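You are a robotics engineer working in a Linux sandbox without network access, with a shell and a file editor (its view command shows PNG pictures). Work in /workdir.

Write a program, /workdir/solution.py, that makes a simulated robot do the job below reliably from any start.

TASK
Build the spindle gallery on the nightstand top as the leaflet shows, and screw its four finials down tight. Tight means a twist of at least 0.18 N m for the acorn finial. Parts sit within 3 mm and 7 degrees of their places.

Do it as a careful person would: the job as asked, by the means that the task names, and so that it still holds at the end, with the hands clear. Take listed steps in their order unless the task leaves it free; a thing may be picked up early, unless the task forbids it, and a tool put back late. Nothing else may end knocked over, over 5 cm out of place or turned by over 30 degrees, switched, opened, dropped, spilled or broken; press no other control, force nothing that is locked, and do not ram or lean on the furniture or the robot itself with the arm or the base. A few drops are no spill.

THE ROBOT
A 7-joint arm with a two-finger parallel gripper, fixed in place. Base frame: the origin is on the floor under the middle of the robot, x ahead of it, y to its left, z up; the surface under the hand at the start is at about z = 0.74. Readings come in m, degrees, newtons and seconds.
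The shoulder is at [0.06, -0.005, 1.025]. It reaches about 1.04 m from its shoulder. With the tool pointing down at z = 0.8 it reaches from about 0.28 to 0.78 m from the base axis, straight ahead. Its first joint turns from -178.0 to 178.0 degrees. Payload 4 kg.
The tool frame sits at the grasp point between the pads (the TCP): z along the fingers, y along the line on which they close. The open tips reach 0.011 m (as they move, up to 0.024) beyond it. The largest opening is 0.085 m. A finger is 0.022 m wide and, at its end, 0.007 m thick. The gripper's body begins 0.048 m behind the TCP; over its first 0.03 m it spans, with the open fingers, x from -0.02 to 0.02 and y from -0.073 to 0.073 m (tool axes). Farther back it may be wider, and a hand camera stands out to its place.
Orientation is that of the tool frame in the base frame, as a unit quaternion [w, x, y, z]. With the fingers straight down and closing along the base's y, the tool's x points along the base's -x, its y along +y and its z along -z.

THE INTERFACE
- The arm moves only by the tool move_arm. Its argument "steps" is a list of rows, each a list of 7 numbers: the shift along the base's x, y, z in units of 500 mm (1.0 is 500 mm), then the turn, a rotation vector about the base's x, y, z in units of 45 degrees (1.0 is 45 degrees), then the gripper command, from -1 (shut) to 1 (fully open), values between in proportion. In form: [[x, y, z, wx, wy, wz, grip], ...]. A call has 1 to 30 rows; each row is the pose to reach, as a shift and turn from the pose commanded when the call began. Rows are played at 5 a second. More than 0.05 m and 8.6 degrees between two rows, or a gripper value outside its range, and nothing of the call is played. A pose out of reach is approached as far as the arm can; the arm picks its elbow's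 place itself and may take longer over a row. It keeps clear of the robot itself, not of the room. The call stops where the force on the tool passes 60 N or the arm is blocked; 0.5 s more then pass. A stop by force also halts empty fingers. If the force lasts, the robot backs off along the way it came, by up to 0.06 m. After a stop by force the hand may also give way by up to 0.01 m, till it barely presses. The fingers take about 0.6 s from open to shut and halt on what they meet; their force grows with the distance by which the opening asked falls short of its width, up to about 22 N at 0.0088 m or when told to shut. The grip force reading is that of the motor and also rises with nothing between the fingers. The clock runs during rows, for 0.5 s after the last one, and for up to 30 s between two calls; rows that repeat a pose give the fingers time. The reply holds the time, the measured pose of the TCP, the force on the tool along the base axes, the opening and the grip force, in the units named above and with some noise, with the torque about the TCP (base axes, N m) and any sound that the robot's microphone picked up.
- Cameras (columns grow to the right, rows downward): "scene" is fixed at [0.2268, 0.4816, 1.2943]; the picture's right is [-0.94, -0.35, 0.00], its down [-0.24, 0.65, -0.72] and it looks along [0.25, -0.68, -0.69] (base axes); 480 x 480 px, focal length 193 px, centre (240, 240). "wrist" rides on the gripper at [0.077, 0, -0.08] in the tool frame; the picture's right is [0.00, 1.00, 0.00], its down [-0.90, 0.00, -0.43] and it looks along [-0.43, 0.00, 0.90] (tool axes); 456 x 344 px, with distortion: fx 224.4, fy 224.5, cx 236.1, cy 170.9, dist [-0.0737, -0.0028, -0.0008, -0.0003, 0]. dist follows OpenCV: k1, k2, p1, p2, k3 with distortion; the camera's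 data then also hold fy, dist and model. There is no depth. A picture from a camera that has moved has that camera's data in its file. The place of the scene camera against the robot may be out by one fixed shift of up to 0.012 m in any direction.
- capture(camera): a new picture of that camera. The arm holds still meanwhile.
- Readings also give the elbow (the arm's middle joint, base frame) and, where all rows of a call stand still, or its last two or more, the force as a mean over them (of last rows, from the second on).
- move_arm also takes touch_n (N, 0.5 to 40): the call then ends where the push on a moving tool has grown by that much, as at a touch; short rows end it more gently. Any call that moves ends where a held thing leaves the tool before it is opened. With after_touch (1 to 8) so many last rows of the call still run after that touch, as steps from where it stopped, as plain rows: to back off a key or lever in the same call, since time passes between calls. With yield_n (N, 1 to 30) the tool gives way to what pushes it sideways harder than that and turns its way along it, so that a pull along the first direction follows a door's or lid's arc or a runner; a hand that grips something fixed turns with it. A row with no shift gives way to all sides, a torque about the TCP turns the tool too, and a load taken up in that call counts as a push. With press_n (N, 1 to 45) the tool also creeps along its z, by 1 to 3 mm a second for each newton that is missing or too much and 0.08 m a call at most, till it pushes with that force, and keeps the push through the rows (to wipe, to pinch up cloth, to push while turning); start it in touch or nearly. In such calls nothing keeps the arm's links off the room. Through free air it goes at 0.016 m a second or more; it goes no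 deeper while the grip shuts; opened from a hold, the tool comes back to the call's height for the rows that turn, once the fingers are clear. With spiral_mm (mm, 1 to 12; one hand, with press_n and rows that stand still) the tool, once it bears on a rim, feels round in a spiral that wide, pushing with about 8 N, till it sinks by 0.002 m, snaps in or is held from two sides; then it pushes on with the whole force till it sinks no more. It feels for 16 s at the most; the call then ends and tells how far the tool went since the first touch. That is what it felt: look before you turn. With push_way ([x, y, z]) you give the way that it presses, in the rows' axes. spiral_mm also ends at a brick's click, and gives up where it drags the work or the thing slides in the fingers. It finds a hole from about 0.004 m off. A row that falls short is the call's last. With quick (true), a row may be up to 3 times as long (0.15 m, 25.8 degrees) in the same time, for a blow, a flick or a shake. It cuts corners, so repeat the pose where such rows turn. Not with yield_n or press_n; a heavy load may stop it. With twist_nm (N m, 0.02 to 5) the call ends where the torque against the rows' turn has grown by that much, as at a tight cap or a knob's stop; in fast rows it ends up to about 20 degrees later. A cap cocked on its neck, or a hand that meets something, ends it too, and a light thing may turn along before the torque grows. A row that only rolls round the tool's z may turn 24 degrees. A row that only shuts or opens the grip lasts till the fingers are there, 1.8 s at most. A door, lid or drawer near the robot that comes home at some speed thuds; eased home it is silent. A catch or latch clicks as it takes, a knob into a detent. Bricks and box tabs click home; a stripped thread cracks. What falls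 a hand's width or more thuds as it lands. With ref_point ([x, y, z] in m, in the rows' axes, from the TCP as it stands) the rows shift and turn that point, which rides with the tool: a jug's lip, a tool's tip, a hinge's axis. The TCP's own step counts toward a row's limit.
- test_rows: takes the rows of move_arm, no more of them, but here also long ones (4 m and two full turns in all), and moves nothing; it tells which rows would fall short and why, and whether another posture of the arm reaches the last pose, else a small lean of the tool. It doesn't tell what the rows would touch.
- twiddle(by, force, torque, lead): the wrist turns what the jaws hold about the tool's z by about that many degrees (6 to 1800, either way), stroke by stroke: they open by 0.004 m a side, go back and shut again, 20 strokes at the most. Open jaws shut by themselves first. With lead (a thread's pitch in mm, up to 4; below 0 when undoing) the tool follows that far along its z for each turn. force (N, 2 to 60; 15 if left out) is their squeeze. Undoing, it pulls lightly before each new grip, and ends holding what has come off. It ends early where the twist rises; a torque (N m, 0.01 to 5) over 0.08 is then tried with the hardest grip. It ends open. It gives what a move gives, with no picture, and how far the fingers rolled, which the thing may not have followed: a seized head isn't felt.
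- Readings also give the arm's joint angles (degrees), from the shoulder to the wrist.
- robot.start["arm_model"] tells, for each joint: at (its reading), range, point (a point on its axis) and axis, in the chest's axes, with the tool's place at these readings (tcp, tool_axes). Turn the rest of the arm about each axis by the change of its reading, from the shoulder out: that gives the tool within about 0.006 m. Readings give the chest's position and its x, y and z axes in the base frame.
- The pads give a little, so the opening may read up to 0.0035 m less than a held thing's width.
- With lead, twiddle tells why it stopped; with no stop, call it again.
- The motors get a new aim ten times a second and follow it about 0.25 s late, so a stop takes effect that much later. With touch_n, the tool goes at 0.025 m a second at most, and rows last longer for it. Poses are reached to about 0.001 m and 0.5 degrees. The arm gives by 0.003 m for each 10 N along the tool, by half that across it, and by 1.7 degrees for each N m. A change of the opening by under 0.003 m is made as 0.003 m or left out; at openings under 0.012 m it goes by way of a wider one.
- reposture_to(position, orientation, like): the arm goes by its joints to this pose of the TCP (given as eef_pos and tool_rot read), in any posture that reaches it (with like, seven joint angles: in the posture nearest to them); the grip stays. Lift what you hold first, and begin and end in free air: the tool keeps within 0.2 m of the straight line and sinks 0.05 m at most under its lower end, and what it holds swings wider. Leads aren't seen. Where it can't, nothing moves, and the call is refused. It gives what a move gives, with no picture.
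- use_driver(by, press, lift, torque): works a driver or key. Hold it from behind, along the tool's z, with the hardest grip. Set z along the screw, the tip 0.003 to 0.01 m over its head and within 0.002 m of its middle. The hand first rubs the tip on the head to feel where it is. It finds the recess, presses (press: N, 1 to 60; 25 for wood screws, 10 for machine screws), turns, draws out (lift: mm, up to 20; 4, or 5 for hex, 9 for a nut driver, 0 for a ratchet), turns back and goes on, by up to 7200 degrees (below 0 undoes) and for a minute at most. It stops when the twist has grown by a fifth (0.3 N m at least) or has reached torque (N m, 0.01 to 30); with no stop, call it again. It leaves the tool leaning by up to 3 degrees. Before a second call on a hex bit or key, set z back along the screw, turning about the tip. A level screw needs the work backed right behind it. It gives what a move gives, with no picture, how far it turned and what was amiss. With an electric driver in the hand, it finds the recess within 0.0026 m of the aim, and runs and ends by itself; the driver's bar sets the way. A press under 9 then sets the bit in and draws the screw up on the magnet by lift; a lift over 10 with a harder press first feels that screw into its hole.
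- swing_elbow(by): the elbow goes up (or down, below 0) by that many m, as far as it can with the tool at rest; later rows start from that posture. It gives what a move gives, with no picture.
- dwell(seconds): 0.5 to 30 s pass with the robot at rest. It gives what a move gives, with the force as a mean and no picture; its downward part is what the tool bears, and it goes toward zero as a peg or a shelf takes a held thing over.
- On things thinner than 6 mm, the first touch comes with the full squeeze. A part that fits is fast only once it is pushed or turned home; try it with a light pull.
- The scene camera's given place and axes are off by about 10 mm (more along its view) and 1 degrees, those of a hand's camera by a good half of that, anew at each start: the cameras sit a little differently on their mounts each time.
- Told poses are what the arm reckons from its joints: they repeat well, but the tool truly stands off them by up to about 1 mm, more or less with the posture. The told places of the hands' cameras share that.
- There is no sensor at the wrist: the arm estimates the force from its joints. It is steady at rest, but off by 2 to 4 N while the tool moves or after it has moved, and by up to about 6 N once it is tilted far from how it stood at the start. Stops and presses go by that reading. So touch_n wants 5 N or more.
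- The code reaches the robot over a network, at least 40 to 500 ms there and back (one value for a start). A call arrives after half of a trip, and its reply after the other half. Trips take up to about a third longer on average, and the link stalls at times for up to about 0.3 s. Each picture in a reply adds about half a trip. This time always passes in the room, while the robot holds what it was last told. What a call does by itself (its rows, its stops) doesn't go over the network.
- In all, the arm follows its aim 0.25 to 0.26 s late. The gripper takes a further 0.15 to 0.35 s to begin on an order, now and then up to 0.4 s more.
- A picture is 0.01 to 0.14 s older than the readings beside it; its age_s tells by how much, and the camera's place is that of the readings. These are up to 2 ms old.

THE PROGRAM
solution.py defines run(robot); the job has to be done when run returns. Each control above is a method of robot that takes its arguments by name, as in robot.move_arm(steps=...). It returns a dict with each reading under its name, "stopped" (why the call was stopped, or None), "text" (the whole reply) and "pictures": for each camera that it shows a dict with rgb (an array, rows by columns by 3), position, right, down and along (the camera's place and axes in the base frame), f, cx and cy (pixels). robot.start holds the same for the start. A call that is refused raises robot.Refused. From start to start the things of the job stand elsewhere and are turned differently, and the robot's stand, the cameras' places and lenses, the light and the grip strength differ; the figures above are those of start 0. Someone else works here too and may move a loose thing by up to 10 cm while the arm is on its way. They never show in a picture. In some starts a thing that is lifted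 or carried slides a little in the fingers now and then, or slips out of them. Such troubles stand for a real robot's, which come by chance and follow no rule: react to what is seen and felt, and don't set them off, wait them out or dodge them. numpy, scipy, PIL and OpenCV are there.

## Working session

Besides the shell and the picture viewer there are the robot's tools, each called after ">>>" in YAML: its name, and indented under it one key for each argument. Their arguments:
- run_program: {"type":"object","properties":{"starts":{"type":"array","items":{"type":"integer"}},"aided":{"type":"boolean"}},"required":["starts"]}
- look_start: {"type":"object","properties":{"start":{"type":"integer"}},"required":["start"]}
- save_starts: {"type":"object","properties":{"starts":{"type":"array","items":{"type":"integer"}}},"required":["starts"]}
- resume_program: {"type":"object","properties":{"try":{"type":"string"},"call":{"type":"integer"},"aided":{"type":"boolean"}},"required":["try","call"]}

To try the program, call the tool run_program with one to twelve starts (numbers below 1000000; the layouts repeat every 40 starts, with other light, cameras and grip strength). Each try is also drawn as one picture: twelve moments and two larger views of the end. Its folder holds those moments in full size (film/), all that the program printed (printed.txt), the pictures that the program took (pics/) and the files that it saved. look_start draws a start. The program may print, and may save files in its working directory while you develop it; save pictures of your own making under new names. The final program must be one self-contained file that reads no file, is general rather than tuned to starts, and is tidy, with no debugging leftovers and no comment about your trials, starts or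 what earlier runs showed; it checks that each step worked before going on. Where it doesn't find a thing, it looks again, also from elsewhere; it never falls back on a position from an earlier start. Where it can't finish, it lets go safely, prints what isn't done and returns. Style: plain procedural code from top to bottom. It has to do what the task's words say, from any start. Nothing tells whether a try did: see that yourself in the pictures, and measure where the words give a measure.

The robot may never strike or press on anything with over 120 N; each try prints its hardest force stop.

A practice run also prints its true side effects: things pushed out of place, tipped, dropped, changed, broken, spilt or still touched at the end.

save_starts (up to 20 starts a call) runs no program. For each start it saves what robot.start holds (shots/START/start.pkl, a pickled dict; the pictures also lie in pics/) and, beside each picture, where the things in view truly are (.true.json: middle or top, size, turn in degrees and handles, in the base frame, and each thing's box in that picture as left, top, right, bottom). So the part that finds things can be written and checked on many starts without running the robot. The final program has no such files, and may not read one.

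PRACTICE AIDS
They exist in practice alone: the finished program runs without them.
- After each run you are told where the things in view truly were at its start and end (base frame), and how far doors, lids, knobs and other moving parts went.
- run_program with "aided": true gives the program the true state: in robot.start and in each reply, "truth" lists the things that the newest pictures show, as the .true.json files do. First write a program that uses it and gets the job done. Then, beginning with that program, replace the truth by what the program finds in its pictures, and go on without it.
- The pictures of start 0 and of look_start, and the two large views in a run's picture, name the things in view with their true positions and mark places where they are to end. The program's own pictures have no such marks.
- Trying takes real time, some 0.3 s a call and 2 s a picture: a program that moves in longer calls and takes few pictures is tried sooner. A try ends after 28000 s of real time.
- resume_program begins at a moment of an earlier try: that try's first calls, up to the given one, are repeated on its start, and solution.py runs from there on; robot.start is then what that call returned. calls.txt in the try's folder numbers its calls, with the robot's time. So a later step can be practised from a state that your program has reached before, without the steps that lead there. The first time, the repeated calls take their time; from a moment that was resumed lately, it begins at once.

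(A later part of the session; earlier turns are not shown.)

View /workdir/dev/o.png

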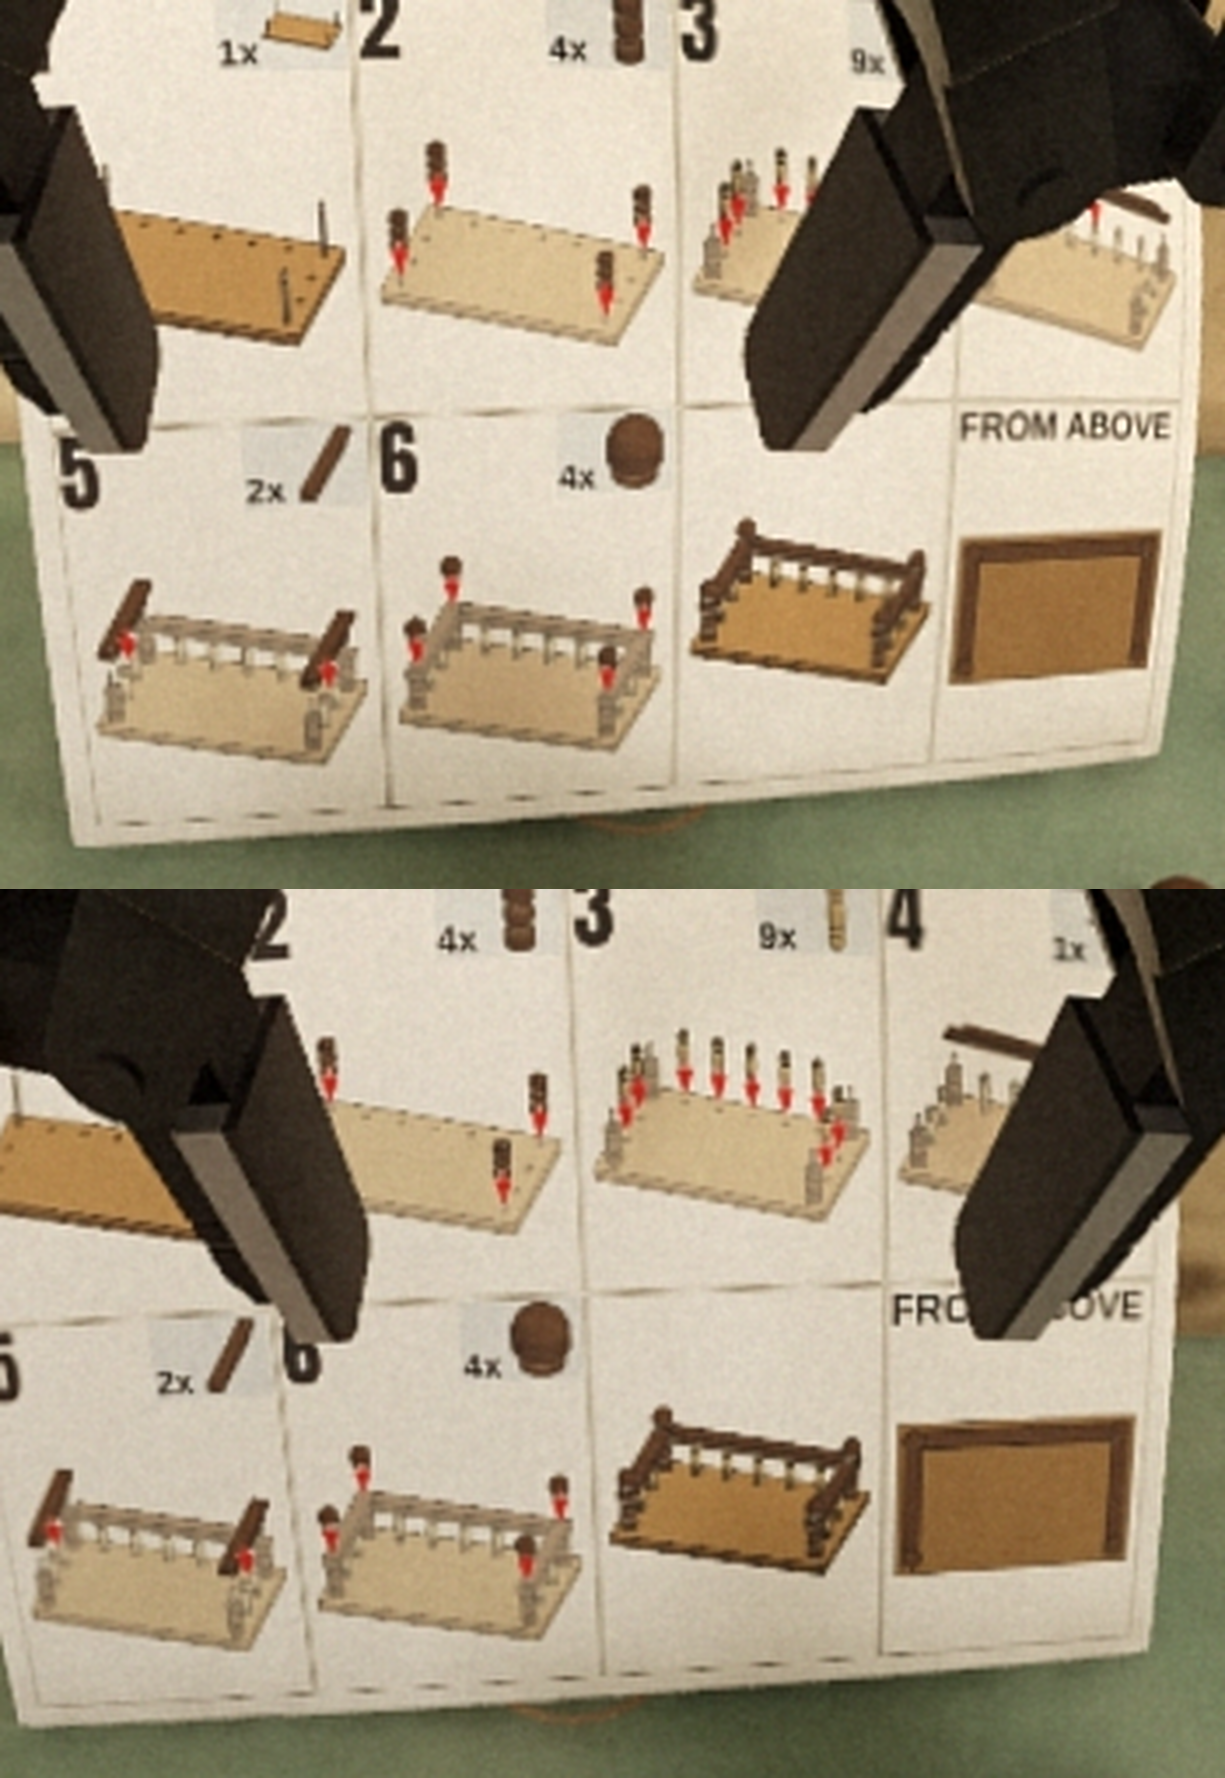

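View /workdir/dev/o2.png

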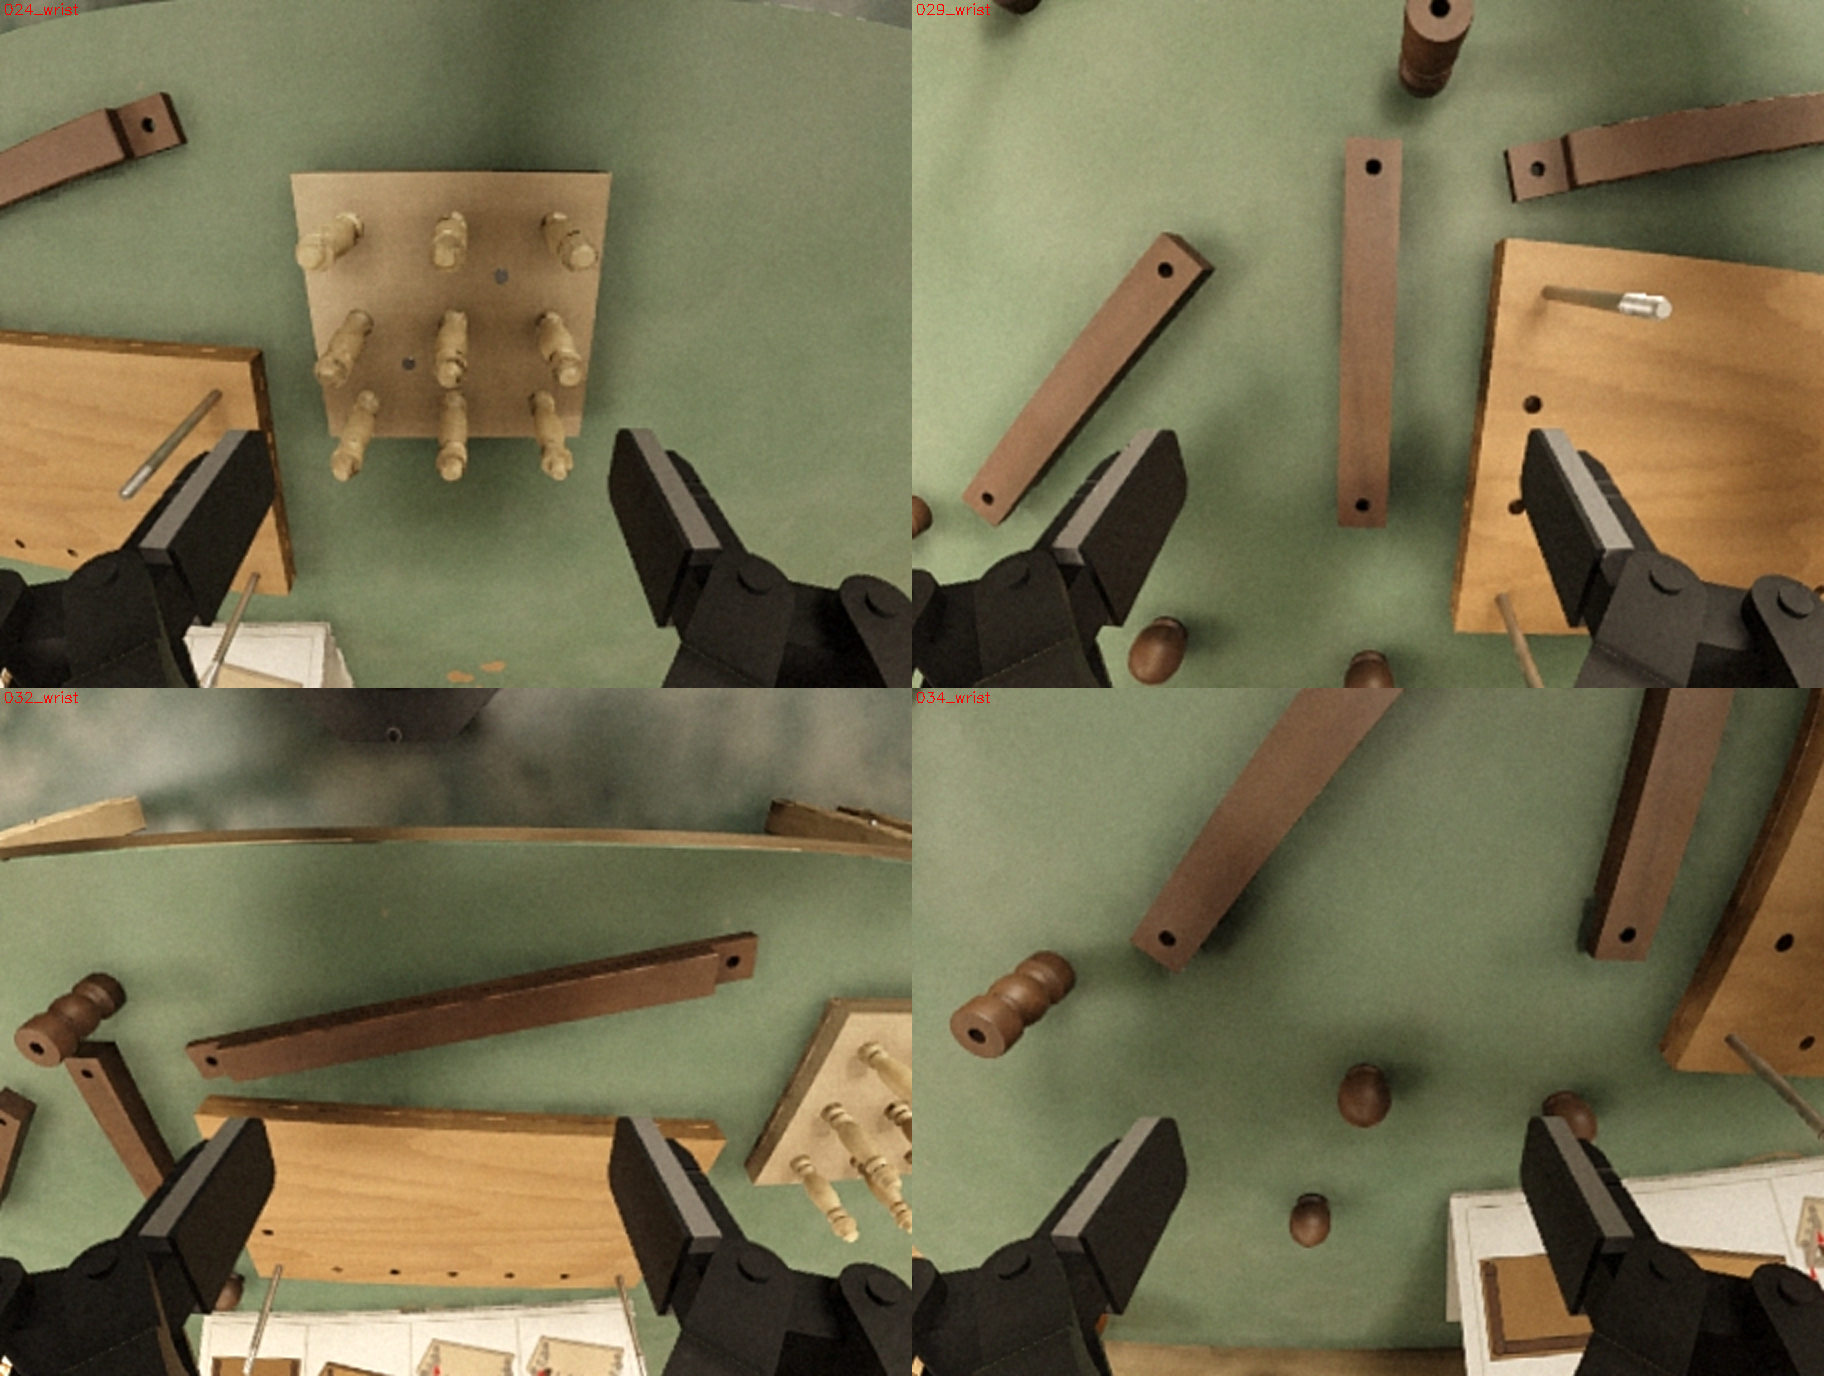

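View /workdir/runs/004_start0/film.png

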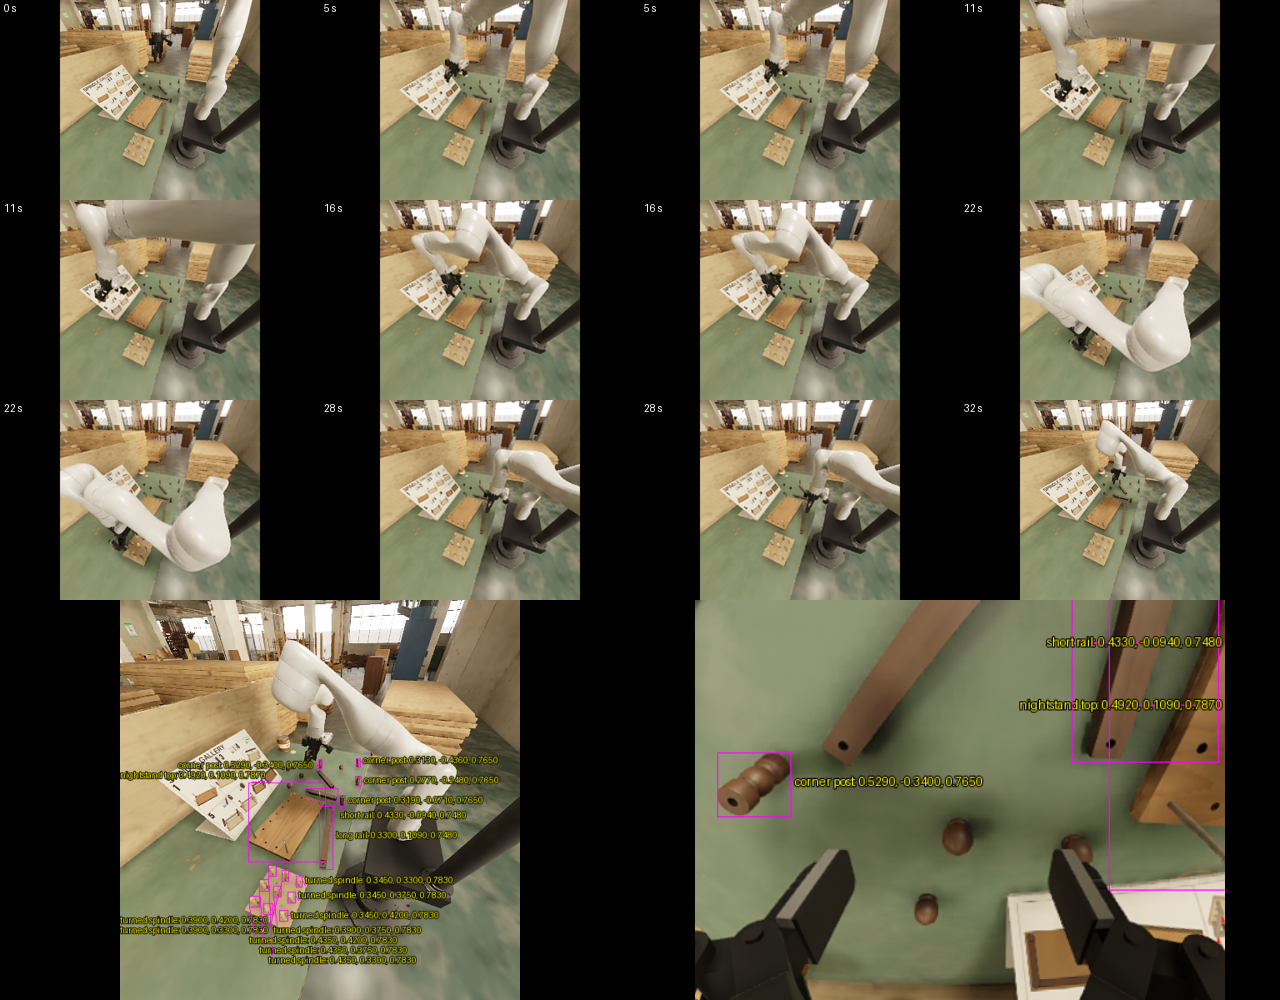

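```bash
cd /workdir; cat > dev/ortho.py <<'E'
import pickle, numpy as np, cv2, json
def proj(c,P):
    d=P-c['position']; x=d@c['right'];y=d@c['down'];z=d@c['along']
    x=x/z;y=y/z
    if 'dist' in c:
        k1,k2,p1,p2,k3=c['dist'];r=x*x+y*y;s=1+k1*r+k2*r*r
        x,y=x*s+2*p1*x*y+p2*(r+2*x*x),y*s+p1*(r+2*y*y)+2*p2*x*y
        x[r>2.5]=1e3
    x[z<0]=1e3
    return (c['cx']+c['f']*x).astype('f4'),(c['cy']+c.get('fy',c['f'])*y).astype('f4')
ims=[]
for s in range(40):
    d=pickle.load(open(f'shots/{s}/start.pkl','rb'))
    res=0.0034
    X,Y=np.meshgrid(np.arange(1.1,-0.2,-res),np.arange(1.0,-0.6,-res),indexing='ij')
    P=np.dstack([X,Y,X*0+0.745])
    c=d['pictures']['scene'];u,v=proj(c,P)
    im=cv2.remap(c['rgb'][:,:,::-1].copy(),u,v,cv2.INTER_LINEAR)
    o=(int(1.0/res),int(1.1/res))
    for r in (0.28,0.78): cv2.circle(im,o,int(r/res),(0,255,255),1)
    cv2.putText(im,str(s),(5,25),0,1,(0,0,255),2)
    ims.append(im)
for g in (0,1):
    cv2.imwrite(f'dev/or{g}.png',np.vstack([np.hstack(ims[g*20+i*4:g*20+i*4+4]) for i in range(5)]))
E
python3 dev/ortho.py
```

```text
(no output)
```

View /workdir/dev/or0.png

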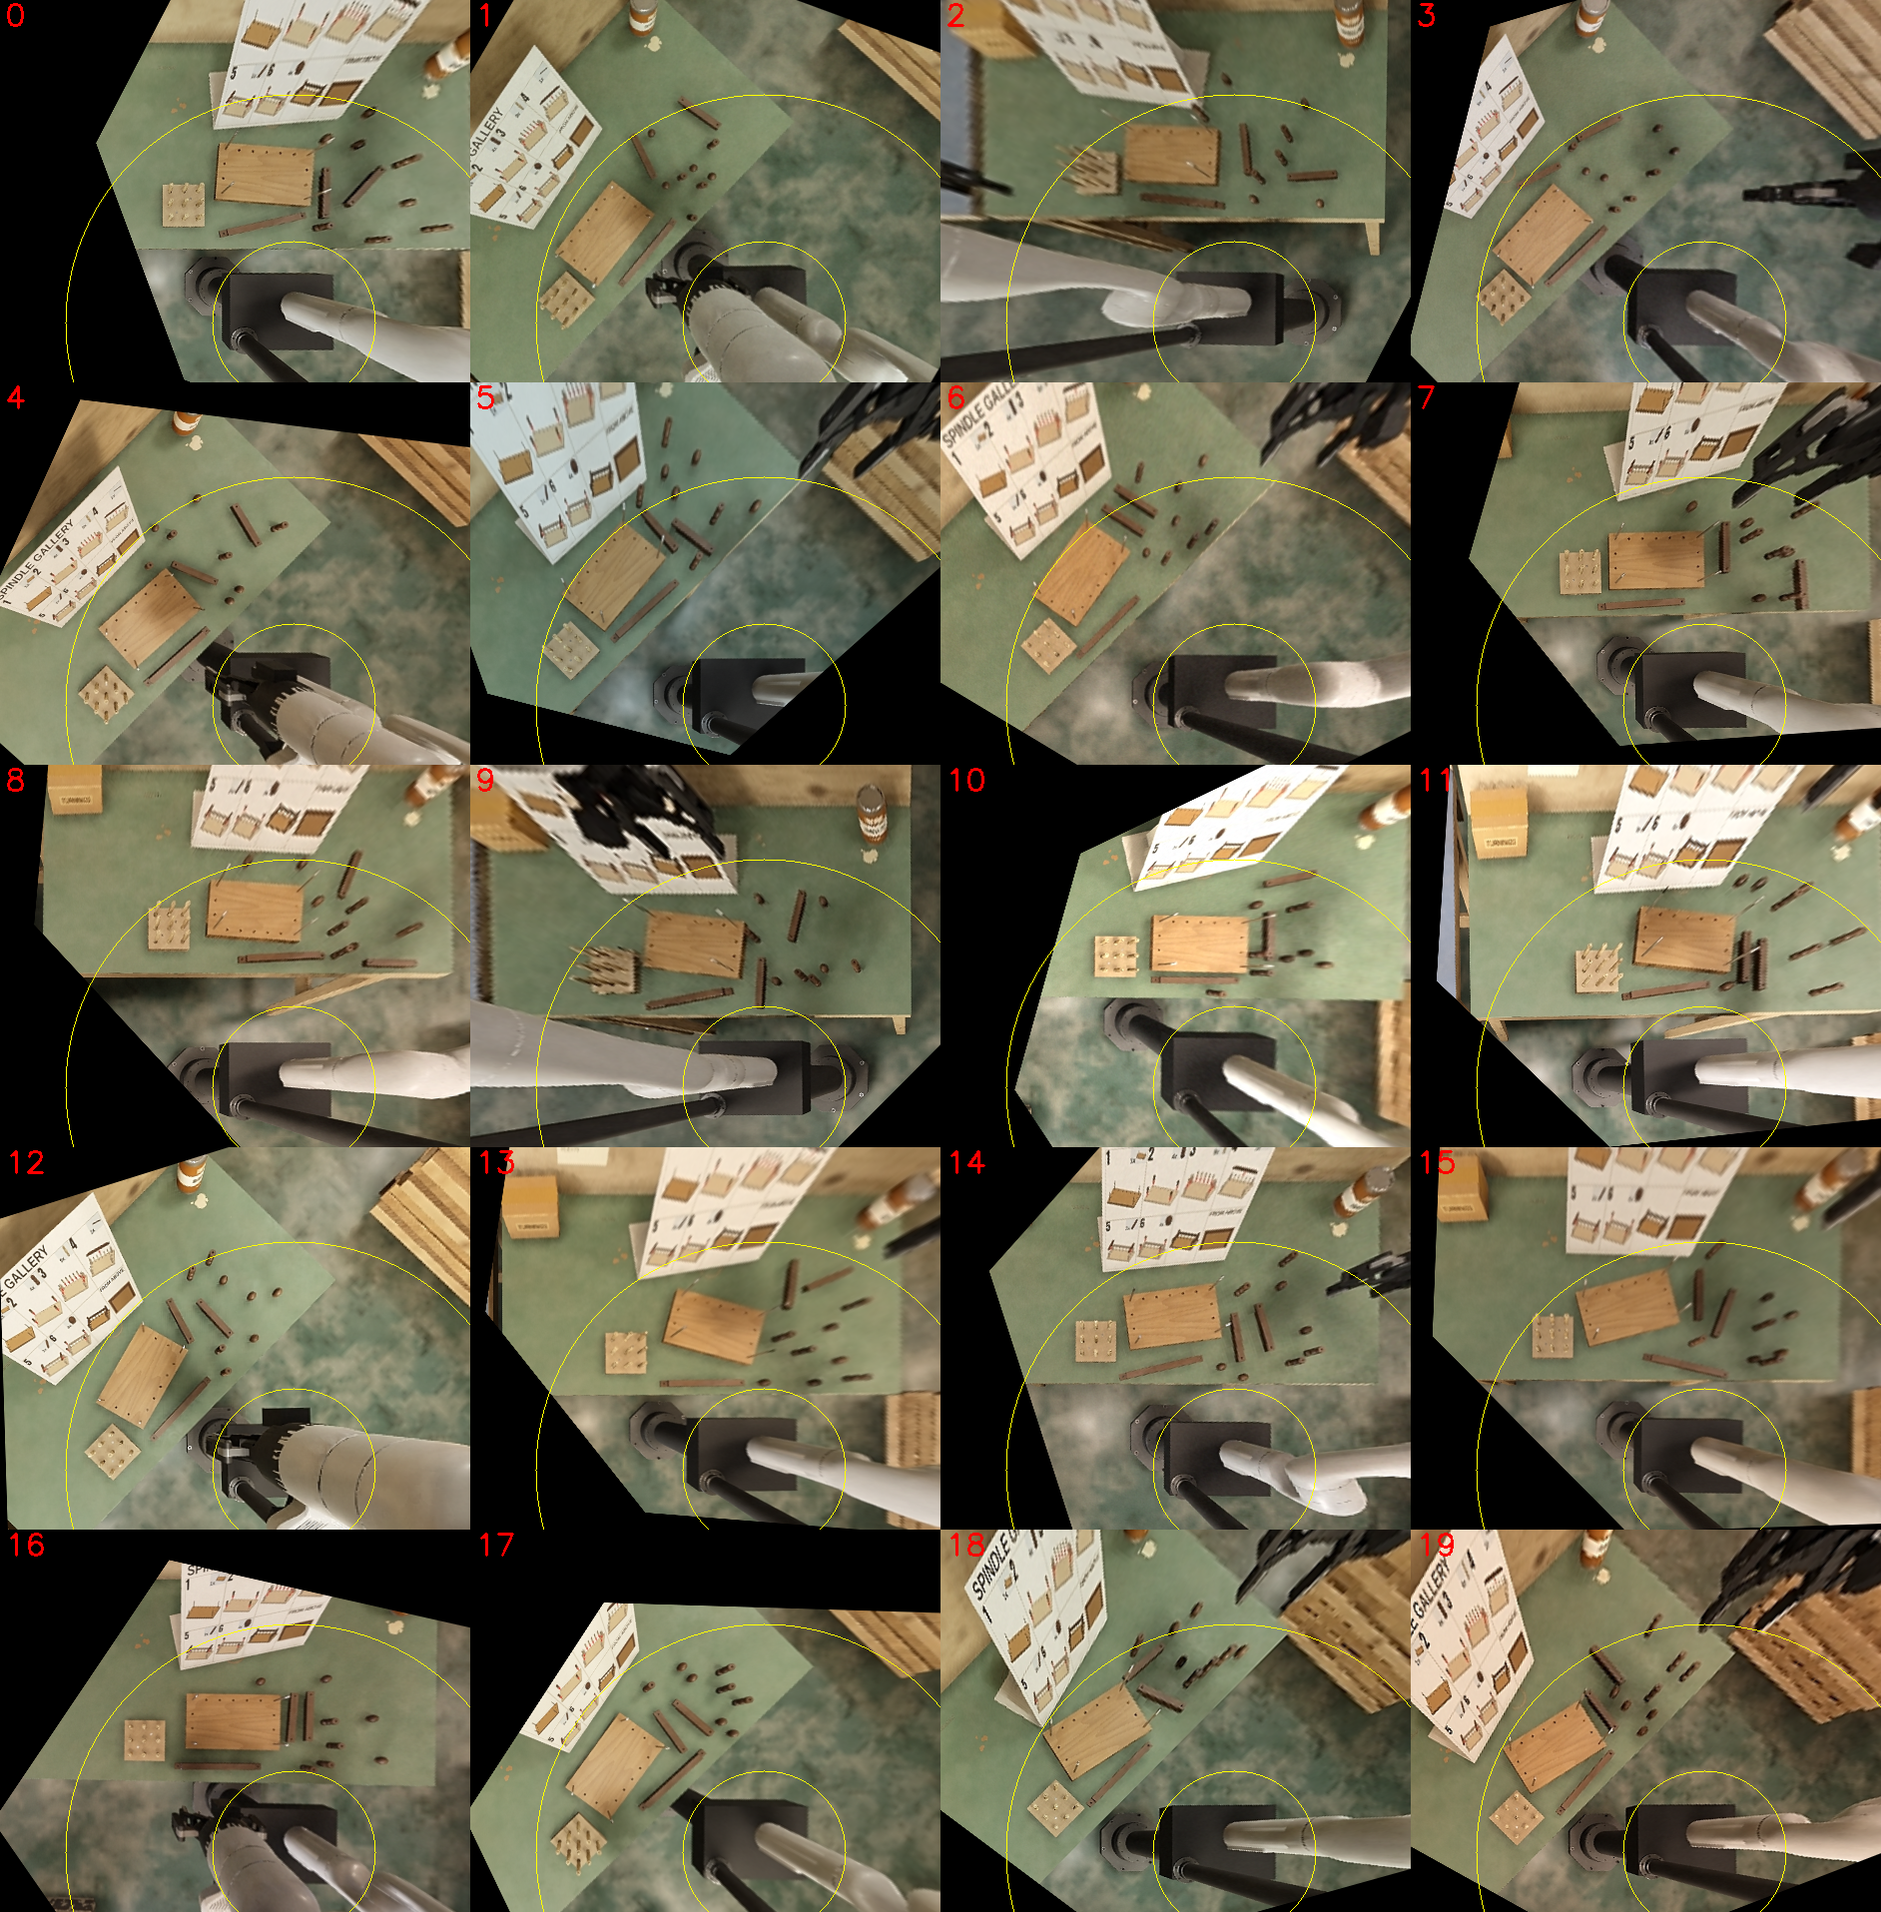

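View /workdir/dev/or1.png

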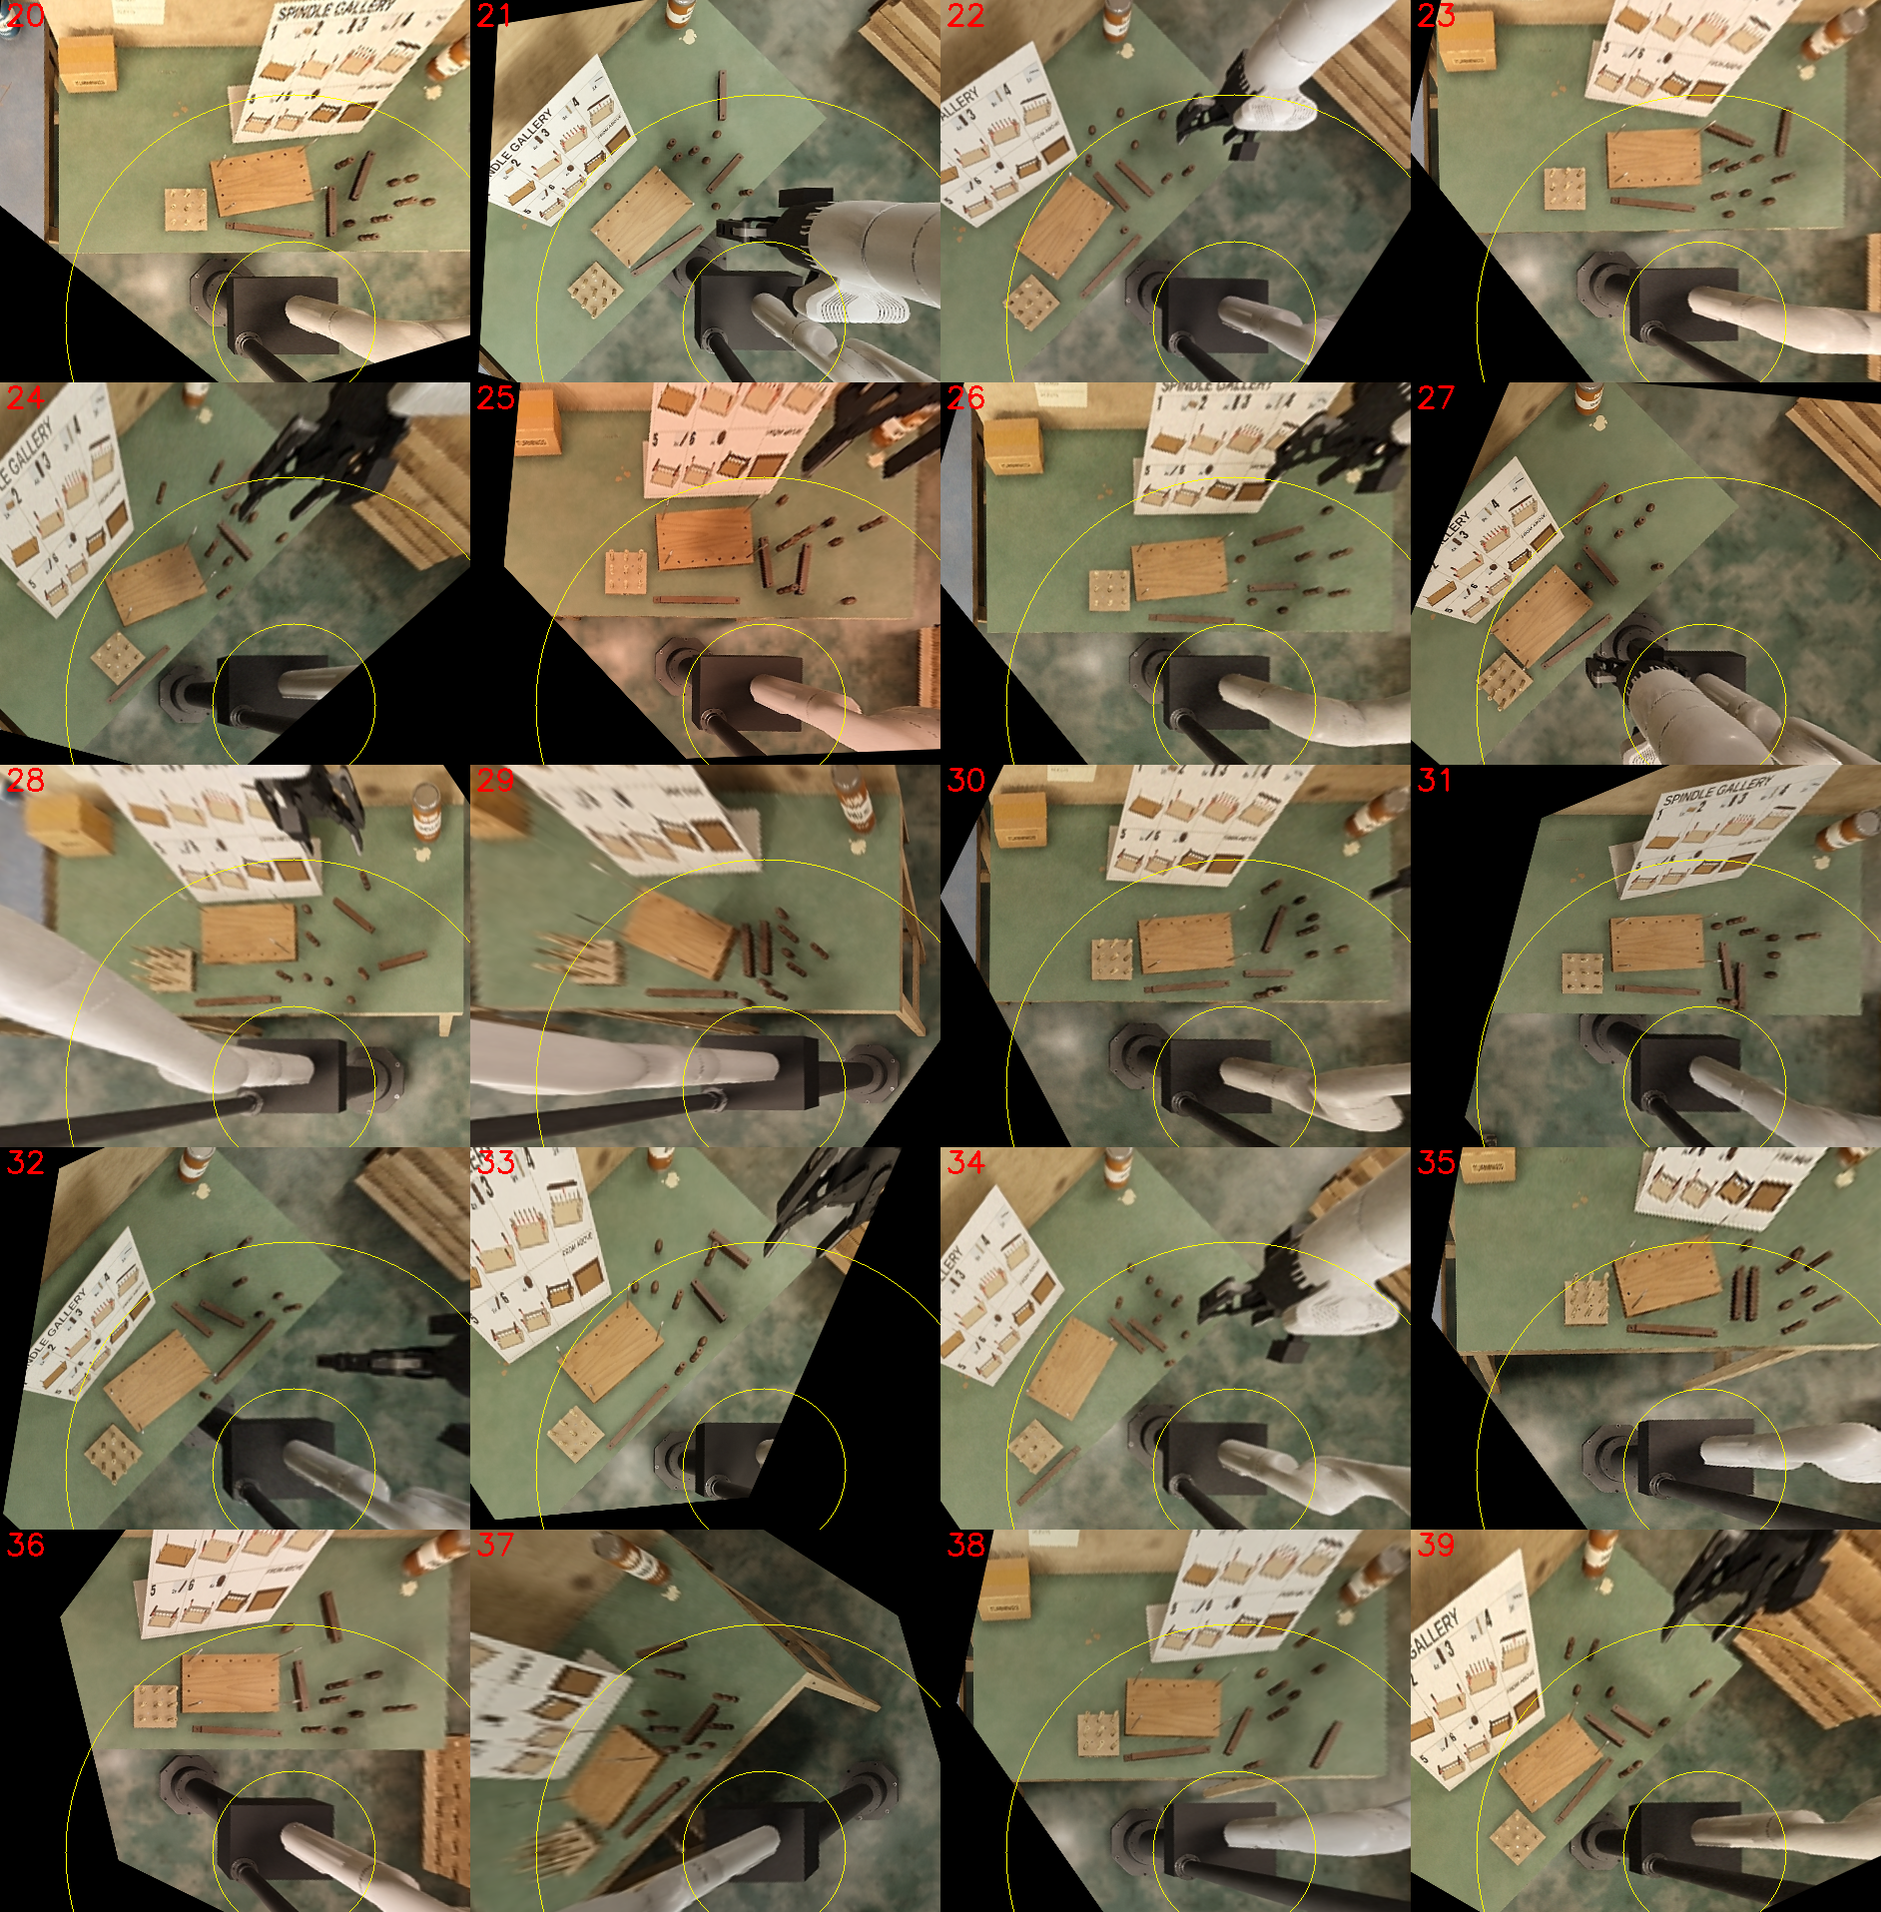

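```bash
cd /workdir; cat > dev/base.py <<'E'
import numpy as np, cv2, pickle, time
from scipy.spatial.transform import Rotation as Ro
np.set_printoptions(precision=4,suppress=True,linewidth=200)
S={}
def quat2R(q): return Ro.from_quat([q[1],q[2],q[3],q[0]]).as_matrix()
def R2quat(R):
    q=Ro.from_matrix(R).as_quat(); return [float(q[3]),*map(float,q[:3])]
def down(yaw=0,pitch=0,roll=0):
    # yaw: direction of the tool's x (camera side); pitch>0: fingers lean towards the camera side
    return Ro.from_euler('z',yaw,degrees=True).as_matrix()@np.diag([1.,-1,-1])@Ro.from_euler('yx',[pitch,roll],degrees=True).as_matrix()
def take(r):
    S['r']=r; S['p']=np.array(r['eef_pos']); S['R']=quat2R(r['tool_rot']); return r
def init(robot):
    S['robot']=robot; take(robot.start); S['g']=1.0; S['log']=[]
def brief(r):
    return f"t={r['clock']} p={r['eef_pos']} q={r['tool_rot']} F={r['wrist_force']} M={r['moment']} o={r['opening']} g={r['grip_force']} j={r['joint angles']} st={r['stopped']}"
def go(p=None,R=None,g=None,step=0.045,hold=0,**kw):
    p=S['p'] if p is None else np.array(p,float); R=S['R'] if R is None else R; g=S['g'] if g is None else g
    d=p-S['p']; w=Ro.from_matrix(R@S['R'].T).as_rotvec(degrees=True)
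    n=max(1,int(np.ceil(max(np.linalg.norm(d)/step,np.linalg.norm(w)/8))))
    k=int(np.ceil((n+hold)/30)); m=int(np.ceil(n/k))
    for j in range(k):
        rows=[[*(d/k*(i+1)/m/0.5),*(w/k*(i+1)/m/45),g] for i in range(m)]
        if j==k-1: rows+=[rows[-1]]*hold
        r=S['robot'].move_arm(steps=[[float(x) for x in a] for a in rows],**kw)
    S['g']=g
    return take(r)
def err(p,R): return (S['p']-p)*1000, Ro.from_matrix(S['R']@R.T).as_rotvec(degrees=True).round(2)
def snap(name,cam='wrist'):
    r=S['robot'].capture(camera=cam)
    S['log'].append((name,r['pictures'][cam],{k:v for k,v in S['r'].items() if k!='pictures'},r.get('truth')))
    return r
def dump(): pickle.dump(S['log'],open('log.pkl','wb'))
def lookat(t,dist,yaw,pitch=25.5):
    R=down(yaw,pitch)
    c=np.array(t)-R@np.array([-0.43,0,0.903])*dist
    return c-R@np.array([0.077,0,-0.08]),R
def repost(p,R,like):
    return take(S['robot'].reposture_to(position=[float(x) for x in p],orientation=R2quat(R),like=like))
E
cat dev/base.py > solution.py; cat >> solution.py <<'E'
def run(robot):
    init(robot); t0=time.time()
    r=repost([0.45,0.1,1.0],down(0),[12,20,0,90,0,70,0]); print(r['text'])
    B=[0.492,0.109,0.758]
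    for t,d,yaw,pi in [(B,0.26,0,25),(B,0.26,0,0),(B,0.24,90,0),(B,0.24,90,25),(B,0.24,140,10),(B,0.24,45,10),(B,0.24,-90,0),(B,0.24,-90,25),(B,0.24,-135,10),(B,0.24,-45,10),
       ([0.56,0.1,0.758],0.18,0,0),([0.56,0.1,0.758],0.18,0,25),([0.5,0.23,0.758],0.20,90,0),([0.5,-0.02,0.758],0.20,-90,0)]:
        p,R=lookat(t,d,yaw,pi); r=go(p,R); print(brief(r)); print(err(p,R))
        for i in range(2):
            go(p,R); print('   ',err(p,R))
        snap('cal')
    go([0.45,0.1,0.95],down(0))
    p=S['p'].copy();R=down(0)
    for dx in (0.0003,0.0003,0.0005,0.001,-0.0003,-0.0003,-0.0005,-0.001,0,0,0):
        r=take(robot.move_arm(steps=[[dx/0.5,0,0,0,0,0,1]])); print(dx,err(p,R),r['wrist_force'])
    for g in (1,0.5,0,-0.3,-0.5,-0.7,-1):
        r=go(g=g,hold=3); print(g,brief(r)); snap('grip')
    print(time.time()-t0)
    dump()
E
```

```text
(no output)
```

>>> run_program:
  starts: [0]
  aided: true

```text
start 0: the program ran to its end; ended at 102 s after 83 calls; force stops 0; side effects: none; picture: runs/005_start0/film.png
truly, at the start (base frame, m): nightstand top middle [0.492, 0.109, 0.787], turned -94.0 degrees; corner post middle [0.529, -0.34, 0.765], turned 30.0 degrees; corner post middle [0.313, -0.436, 0.765], turned -121.0 degrees; corner post middle [0.277, -0.248, 0.765], turned 37.0 degrees; corner post middle [0.319, -0.071, 0.765], turned 179.0 degrees; turned spindle middle [0.345, 0.42, 0.783], turned -90.0 degrees; turned spindle middle [0.345, 0.375, 0.783], turned -90.0 degrees; turned spindle middle [0.345, 0.33, 0.783], turned -90.0 degrees; turned spindle middle [0.39, 0.42, 0.783], turned -90.0 degrees; turned spindle middle [0.39, 0.375, 0.783], turned -90.0 degrees; turned spindle middle [0.39, 0.33, 0.783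], turned -90.0 degrees; turned spindle middle [0.435, 0.42, 0.783], turned -90.0 degrees; turned spindle middle [0.435, 0.375, 0.783], turned -90.0 degrees; turned spindle middle [0.435, 0.33, 0.783], turned -90.0 degrees; long rail middle [0.33, 0.109, 0.748], turned -77.0 degrees; short rail middle [0.433, -0.094, 0.748], turned -2.0 degrees
truly, at the end (base frame, m): nightstand top middle [0.492, 0.109, 0.787], turned -94.0 degrees; corner post middle [0.529, -0.34, 0.765], turned 30.0 degrees; corner post middle [0.313, -0.436, 0.765], turned -121.0 degrees; corner post middle [0.277, -0.248, 0.765], turned 37.0 degrees; corner post middle [0.319, -0.071, 0.765], turned 179.0 degrees; turned spindle middle [0.345, 0.42, 0.783], turned -90.0 degrees; turned spindle middle [0.345, 0.375, 0.783], turned -90.0 degrees; turned spindle middle [0.345, 0.33, 0.783], turned -90.0 degrees; turned spindle middle [0.39, 0.42, 0.783], turned -90.0 degrees; turned spindle middle [0.39, 0.375, 0.783], turned -90.0 degrees; turned spindle middle [0.39, 0.33, 0.783], turned -90.0 degrees; turned spindle middle [0.435, 0.42, 0.783], turned -90.0 degrees; turned spindle middle [0.435, 0.375, 0.783], turned -90.0 degrees; turned spindle middle [0.435, 0.33, 0.783], turned -90.0 degrees; long rail middle [0.33, 0.109, 0.748], turned -77.0 degrees; short rail middle [0.433, -0.094, 0.748], turned -2.0 degrees
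 -0.08, -0.16]))
t=71.5 p=[0.5001, -0.0286, 0.8582] q=[-0.001, -0.706, 0.708, 0.002] F=[-0.2, 1.3, 1.6] M=[-0.28, 0.13, 0.12] o=0.0852 g=0.0 j=[9.8, 31.6, 20.0, 103.6, -14.2, 47.6, -72.9] st=None
(array([ 0.1,  0.4, -0.4]), array([ 0.08,  0.24, -0.16]))
    (array([ 0.2,  0.4, -0.5]), array([ 0.24, -0.24,  0.16]))
    (array([-0.7, -0.6,  0.5]), array([-0.16, -0.  ,  0.16]))
0.0003 (array([ 0. ,  0. , -0.3]), array([-0.11, -0.11,  0.  ])) [-0.2, 0.7, -0.9]
0.0003 (array([ 0.7,  0.6, -0.1]), array([-0.11, -0.11,  0.  ])) [-0.5, 0.4, -0.4]
0.0005 (array([ 0.7,  0.6, -0.1]), array([-0.11, -0.11,  0.  ])) [-0.5, 0.3, -0.3]
0.001 (array([ 1.9,  0.7, -0.1]), array([-0.11, -0.11,  0.  ])) [-0.4, 0.4, -0.1]
-0.0003 (array([ 1.9,  0.7, -0.1]), array([-0.11, -0.11,  0.  ])) [-0.4, 0.3, -0.1]
-0.0003 (array([1.9, 0.7, 0. ]), array([-0.11, -0.11,  0.  ])) [-0.3, 0.3, -0.1]
-0.0005 (array([1. , 0.4, 0. ]), array([-0.11, -0.11,  0.  ])) [-0.1, 0.6, 0.2]
-0.001 (array([-0.1,  0.1, -0.1]), array([-0.11, -0.11,  0.  ])) [-0.4, 0.5, 0.4]
0 (array([-0.1,  0.1, -0.1]), array([-0.11, -0.11,  0.  ])) [-0.4, 0.5, 0.4]
0 (array([-0.1,  0.1, -0.1]), array([-0.11, -0.11,  0.  ])) [-0.4, 0.5, 0.4]
0 (array([-0.1,  0.1, -0.1]), array([-0.11, -0.11,  0.  ])) [-0.4, 0.5, 0.4]
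1 t=88.1 p=[0.4505, 0.0999, 0.95] q=[0.001, 1.0, 0.0, 0.001] F=[-0.5, 0.5, 0.4] M=[-0.18, -0.14, 0.11] o=0.0852 g=0.0 j=[12.5, 18.7, -2.4, 102.7, 1.1, 58.5, -15.3] st=None
0.5 t=90.3 p=[0.4504, 0.1002, 0.95] q=[0.001, 1.0, 0.0, 0.001] F=[-0.5, 0.7, 0.5] M=[-0.14, -0.15, 0.12] o=0.0639 g=0.1 j=[12.5, 18.7, -2.4, 102.7, 1.1, 58.5, -15.3] st=None
0 t=92.5 p=[0.4504, 0.1002, 0.95] q=[0.001, 1.0, 0.0, 0.001] F=[-0.5, 0.6, 0.4] M=[-0.12, -0.16, 0.13] o=0.042 g=0.2 j=[12.5, 18.7, -2.4, 102.7, 1.1, 58.5, -15.3] st=None
-0.3 t=94.8 p=[0.4504, 0.1002, 0.95] q=[0.001, 1.0, 0.0, 0.001] F=[-0.5, 0.6, 0.5] M=[-0.12, -0.16, 0.12] o=0.03 g=0.0 j=[12.5, 18.7, -2.4, 102.7, 1.1, 58.5, -15.3] st=None
-0.5 t=96.8 p=[0.4504, 0.1002, 0.95] q=[0.001, 1.0, 0.0, 0.001] F=[-0.6, 0.6, 0.4] M=[-0.13, -0.19, 0.11] o=0.0213 g=0.1 j=[12.5, 18.7, -2.4, 102.7, 1.1, 58.5, -15.3] st=None
-0.7 t=99.0 p=[0.4504, 0.1002, 0.95] q=[0.001, 1.0, 0.0, 0.001] F=[-0.5, 0.7, 0.4] M=[-0.14, -0.19, 0.13] o=0.0132 g=0.2 j=[12.5, 18.7, -2.4, 102.7, 1.1, 58.5, -15.3] st=None
-1 t=101.2 p=[0.4504, 0.1002, 0.9501] q=[0.001, 1.0, 0.0, 0.001] F=[-0.5, 0.6, 0.4] M=[-0.11, -0.15, 0.13] o=0.0 g=17.1 j=[12.5, 18.7, -2.4, 102.7, 1.1, 58.5, -15.3] st=None
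27.486593008041382
```

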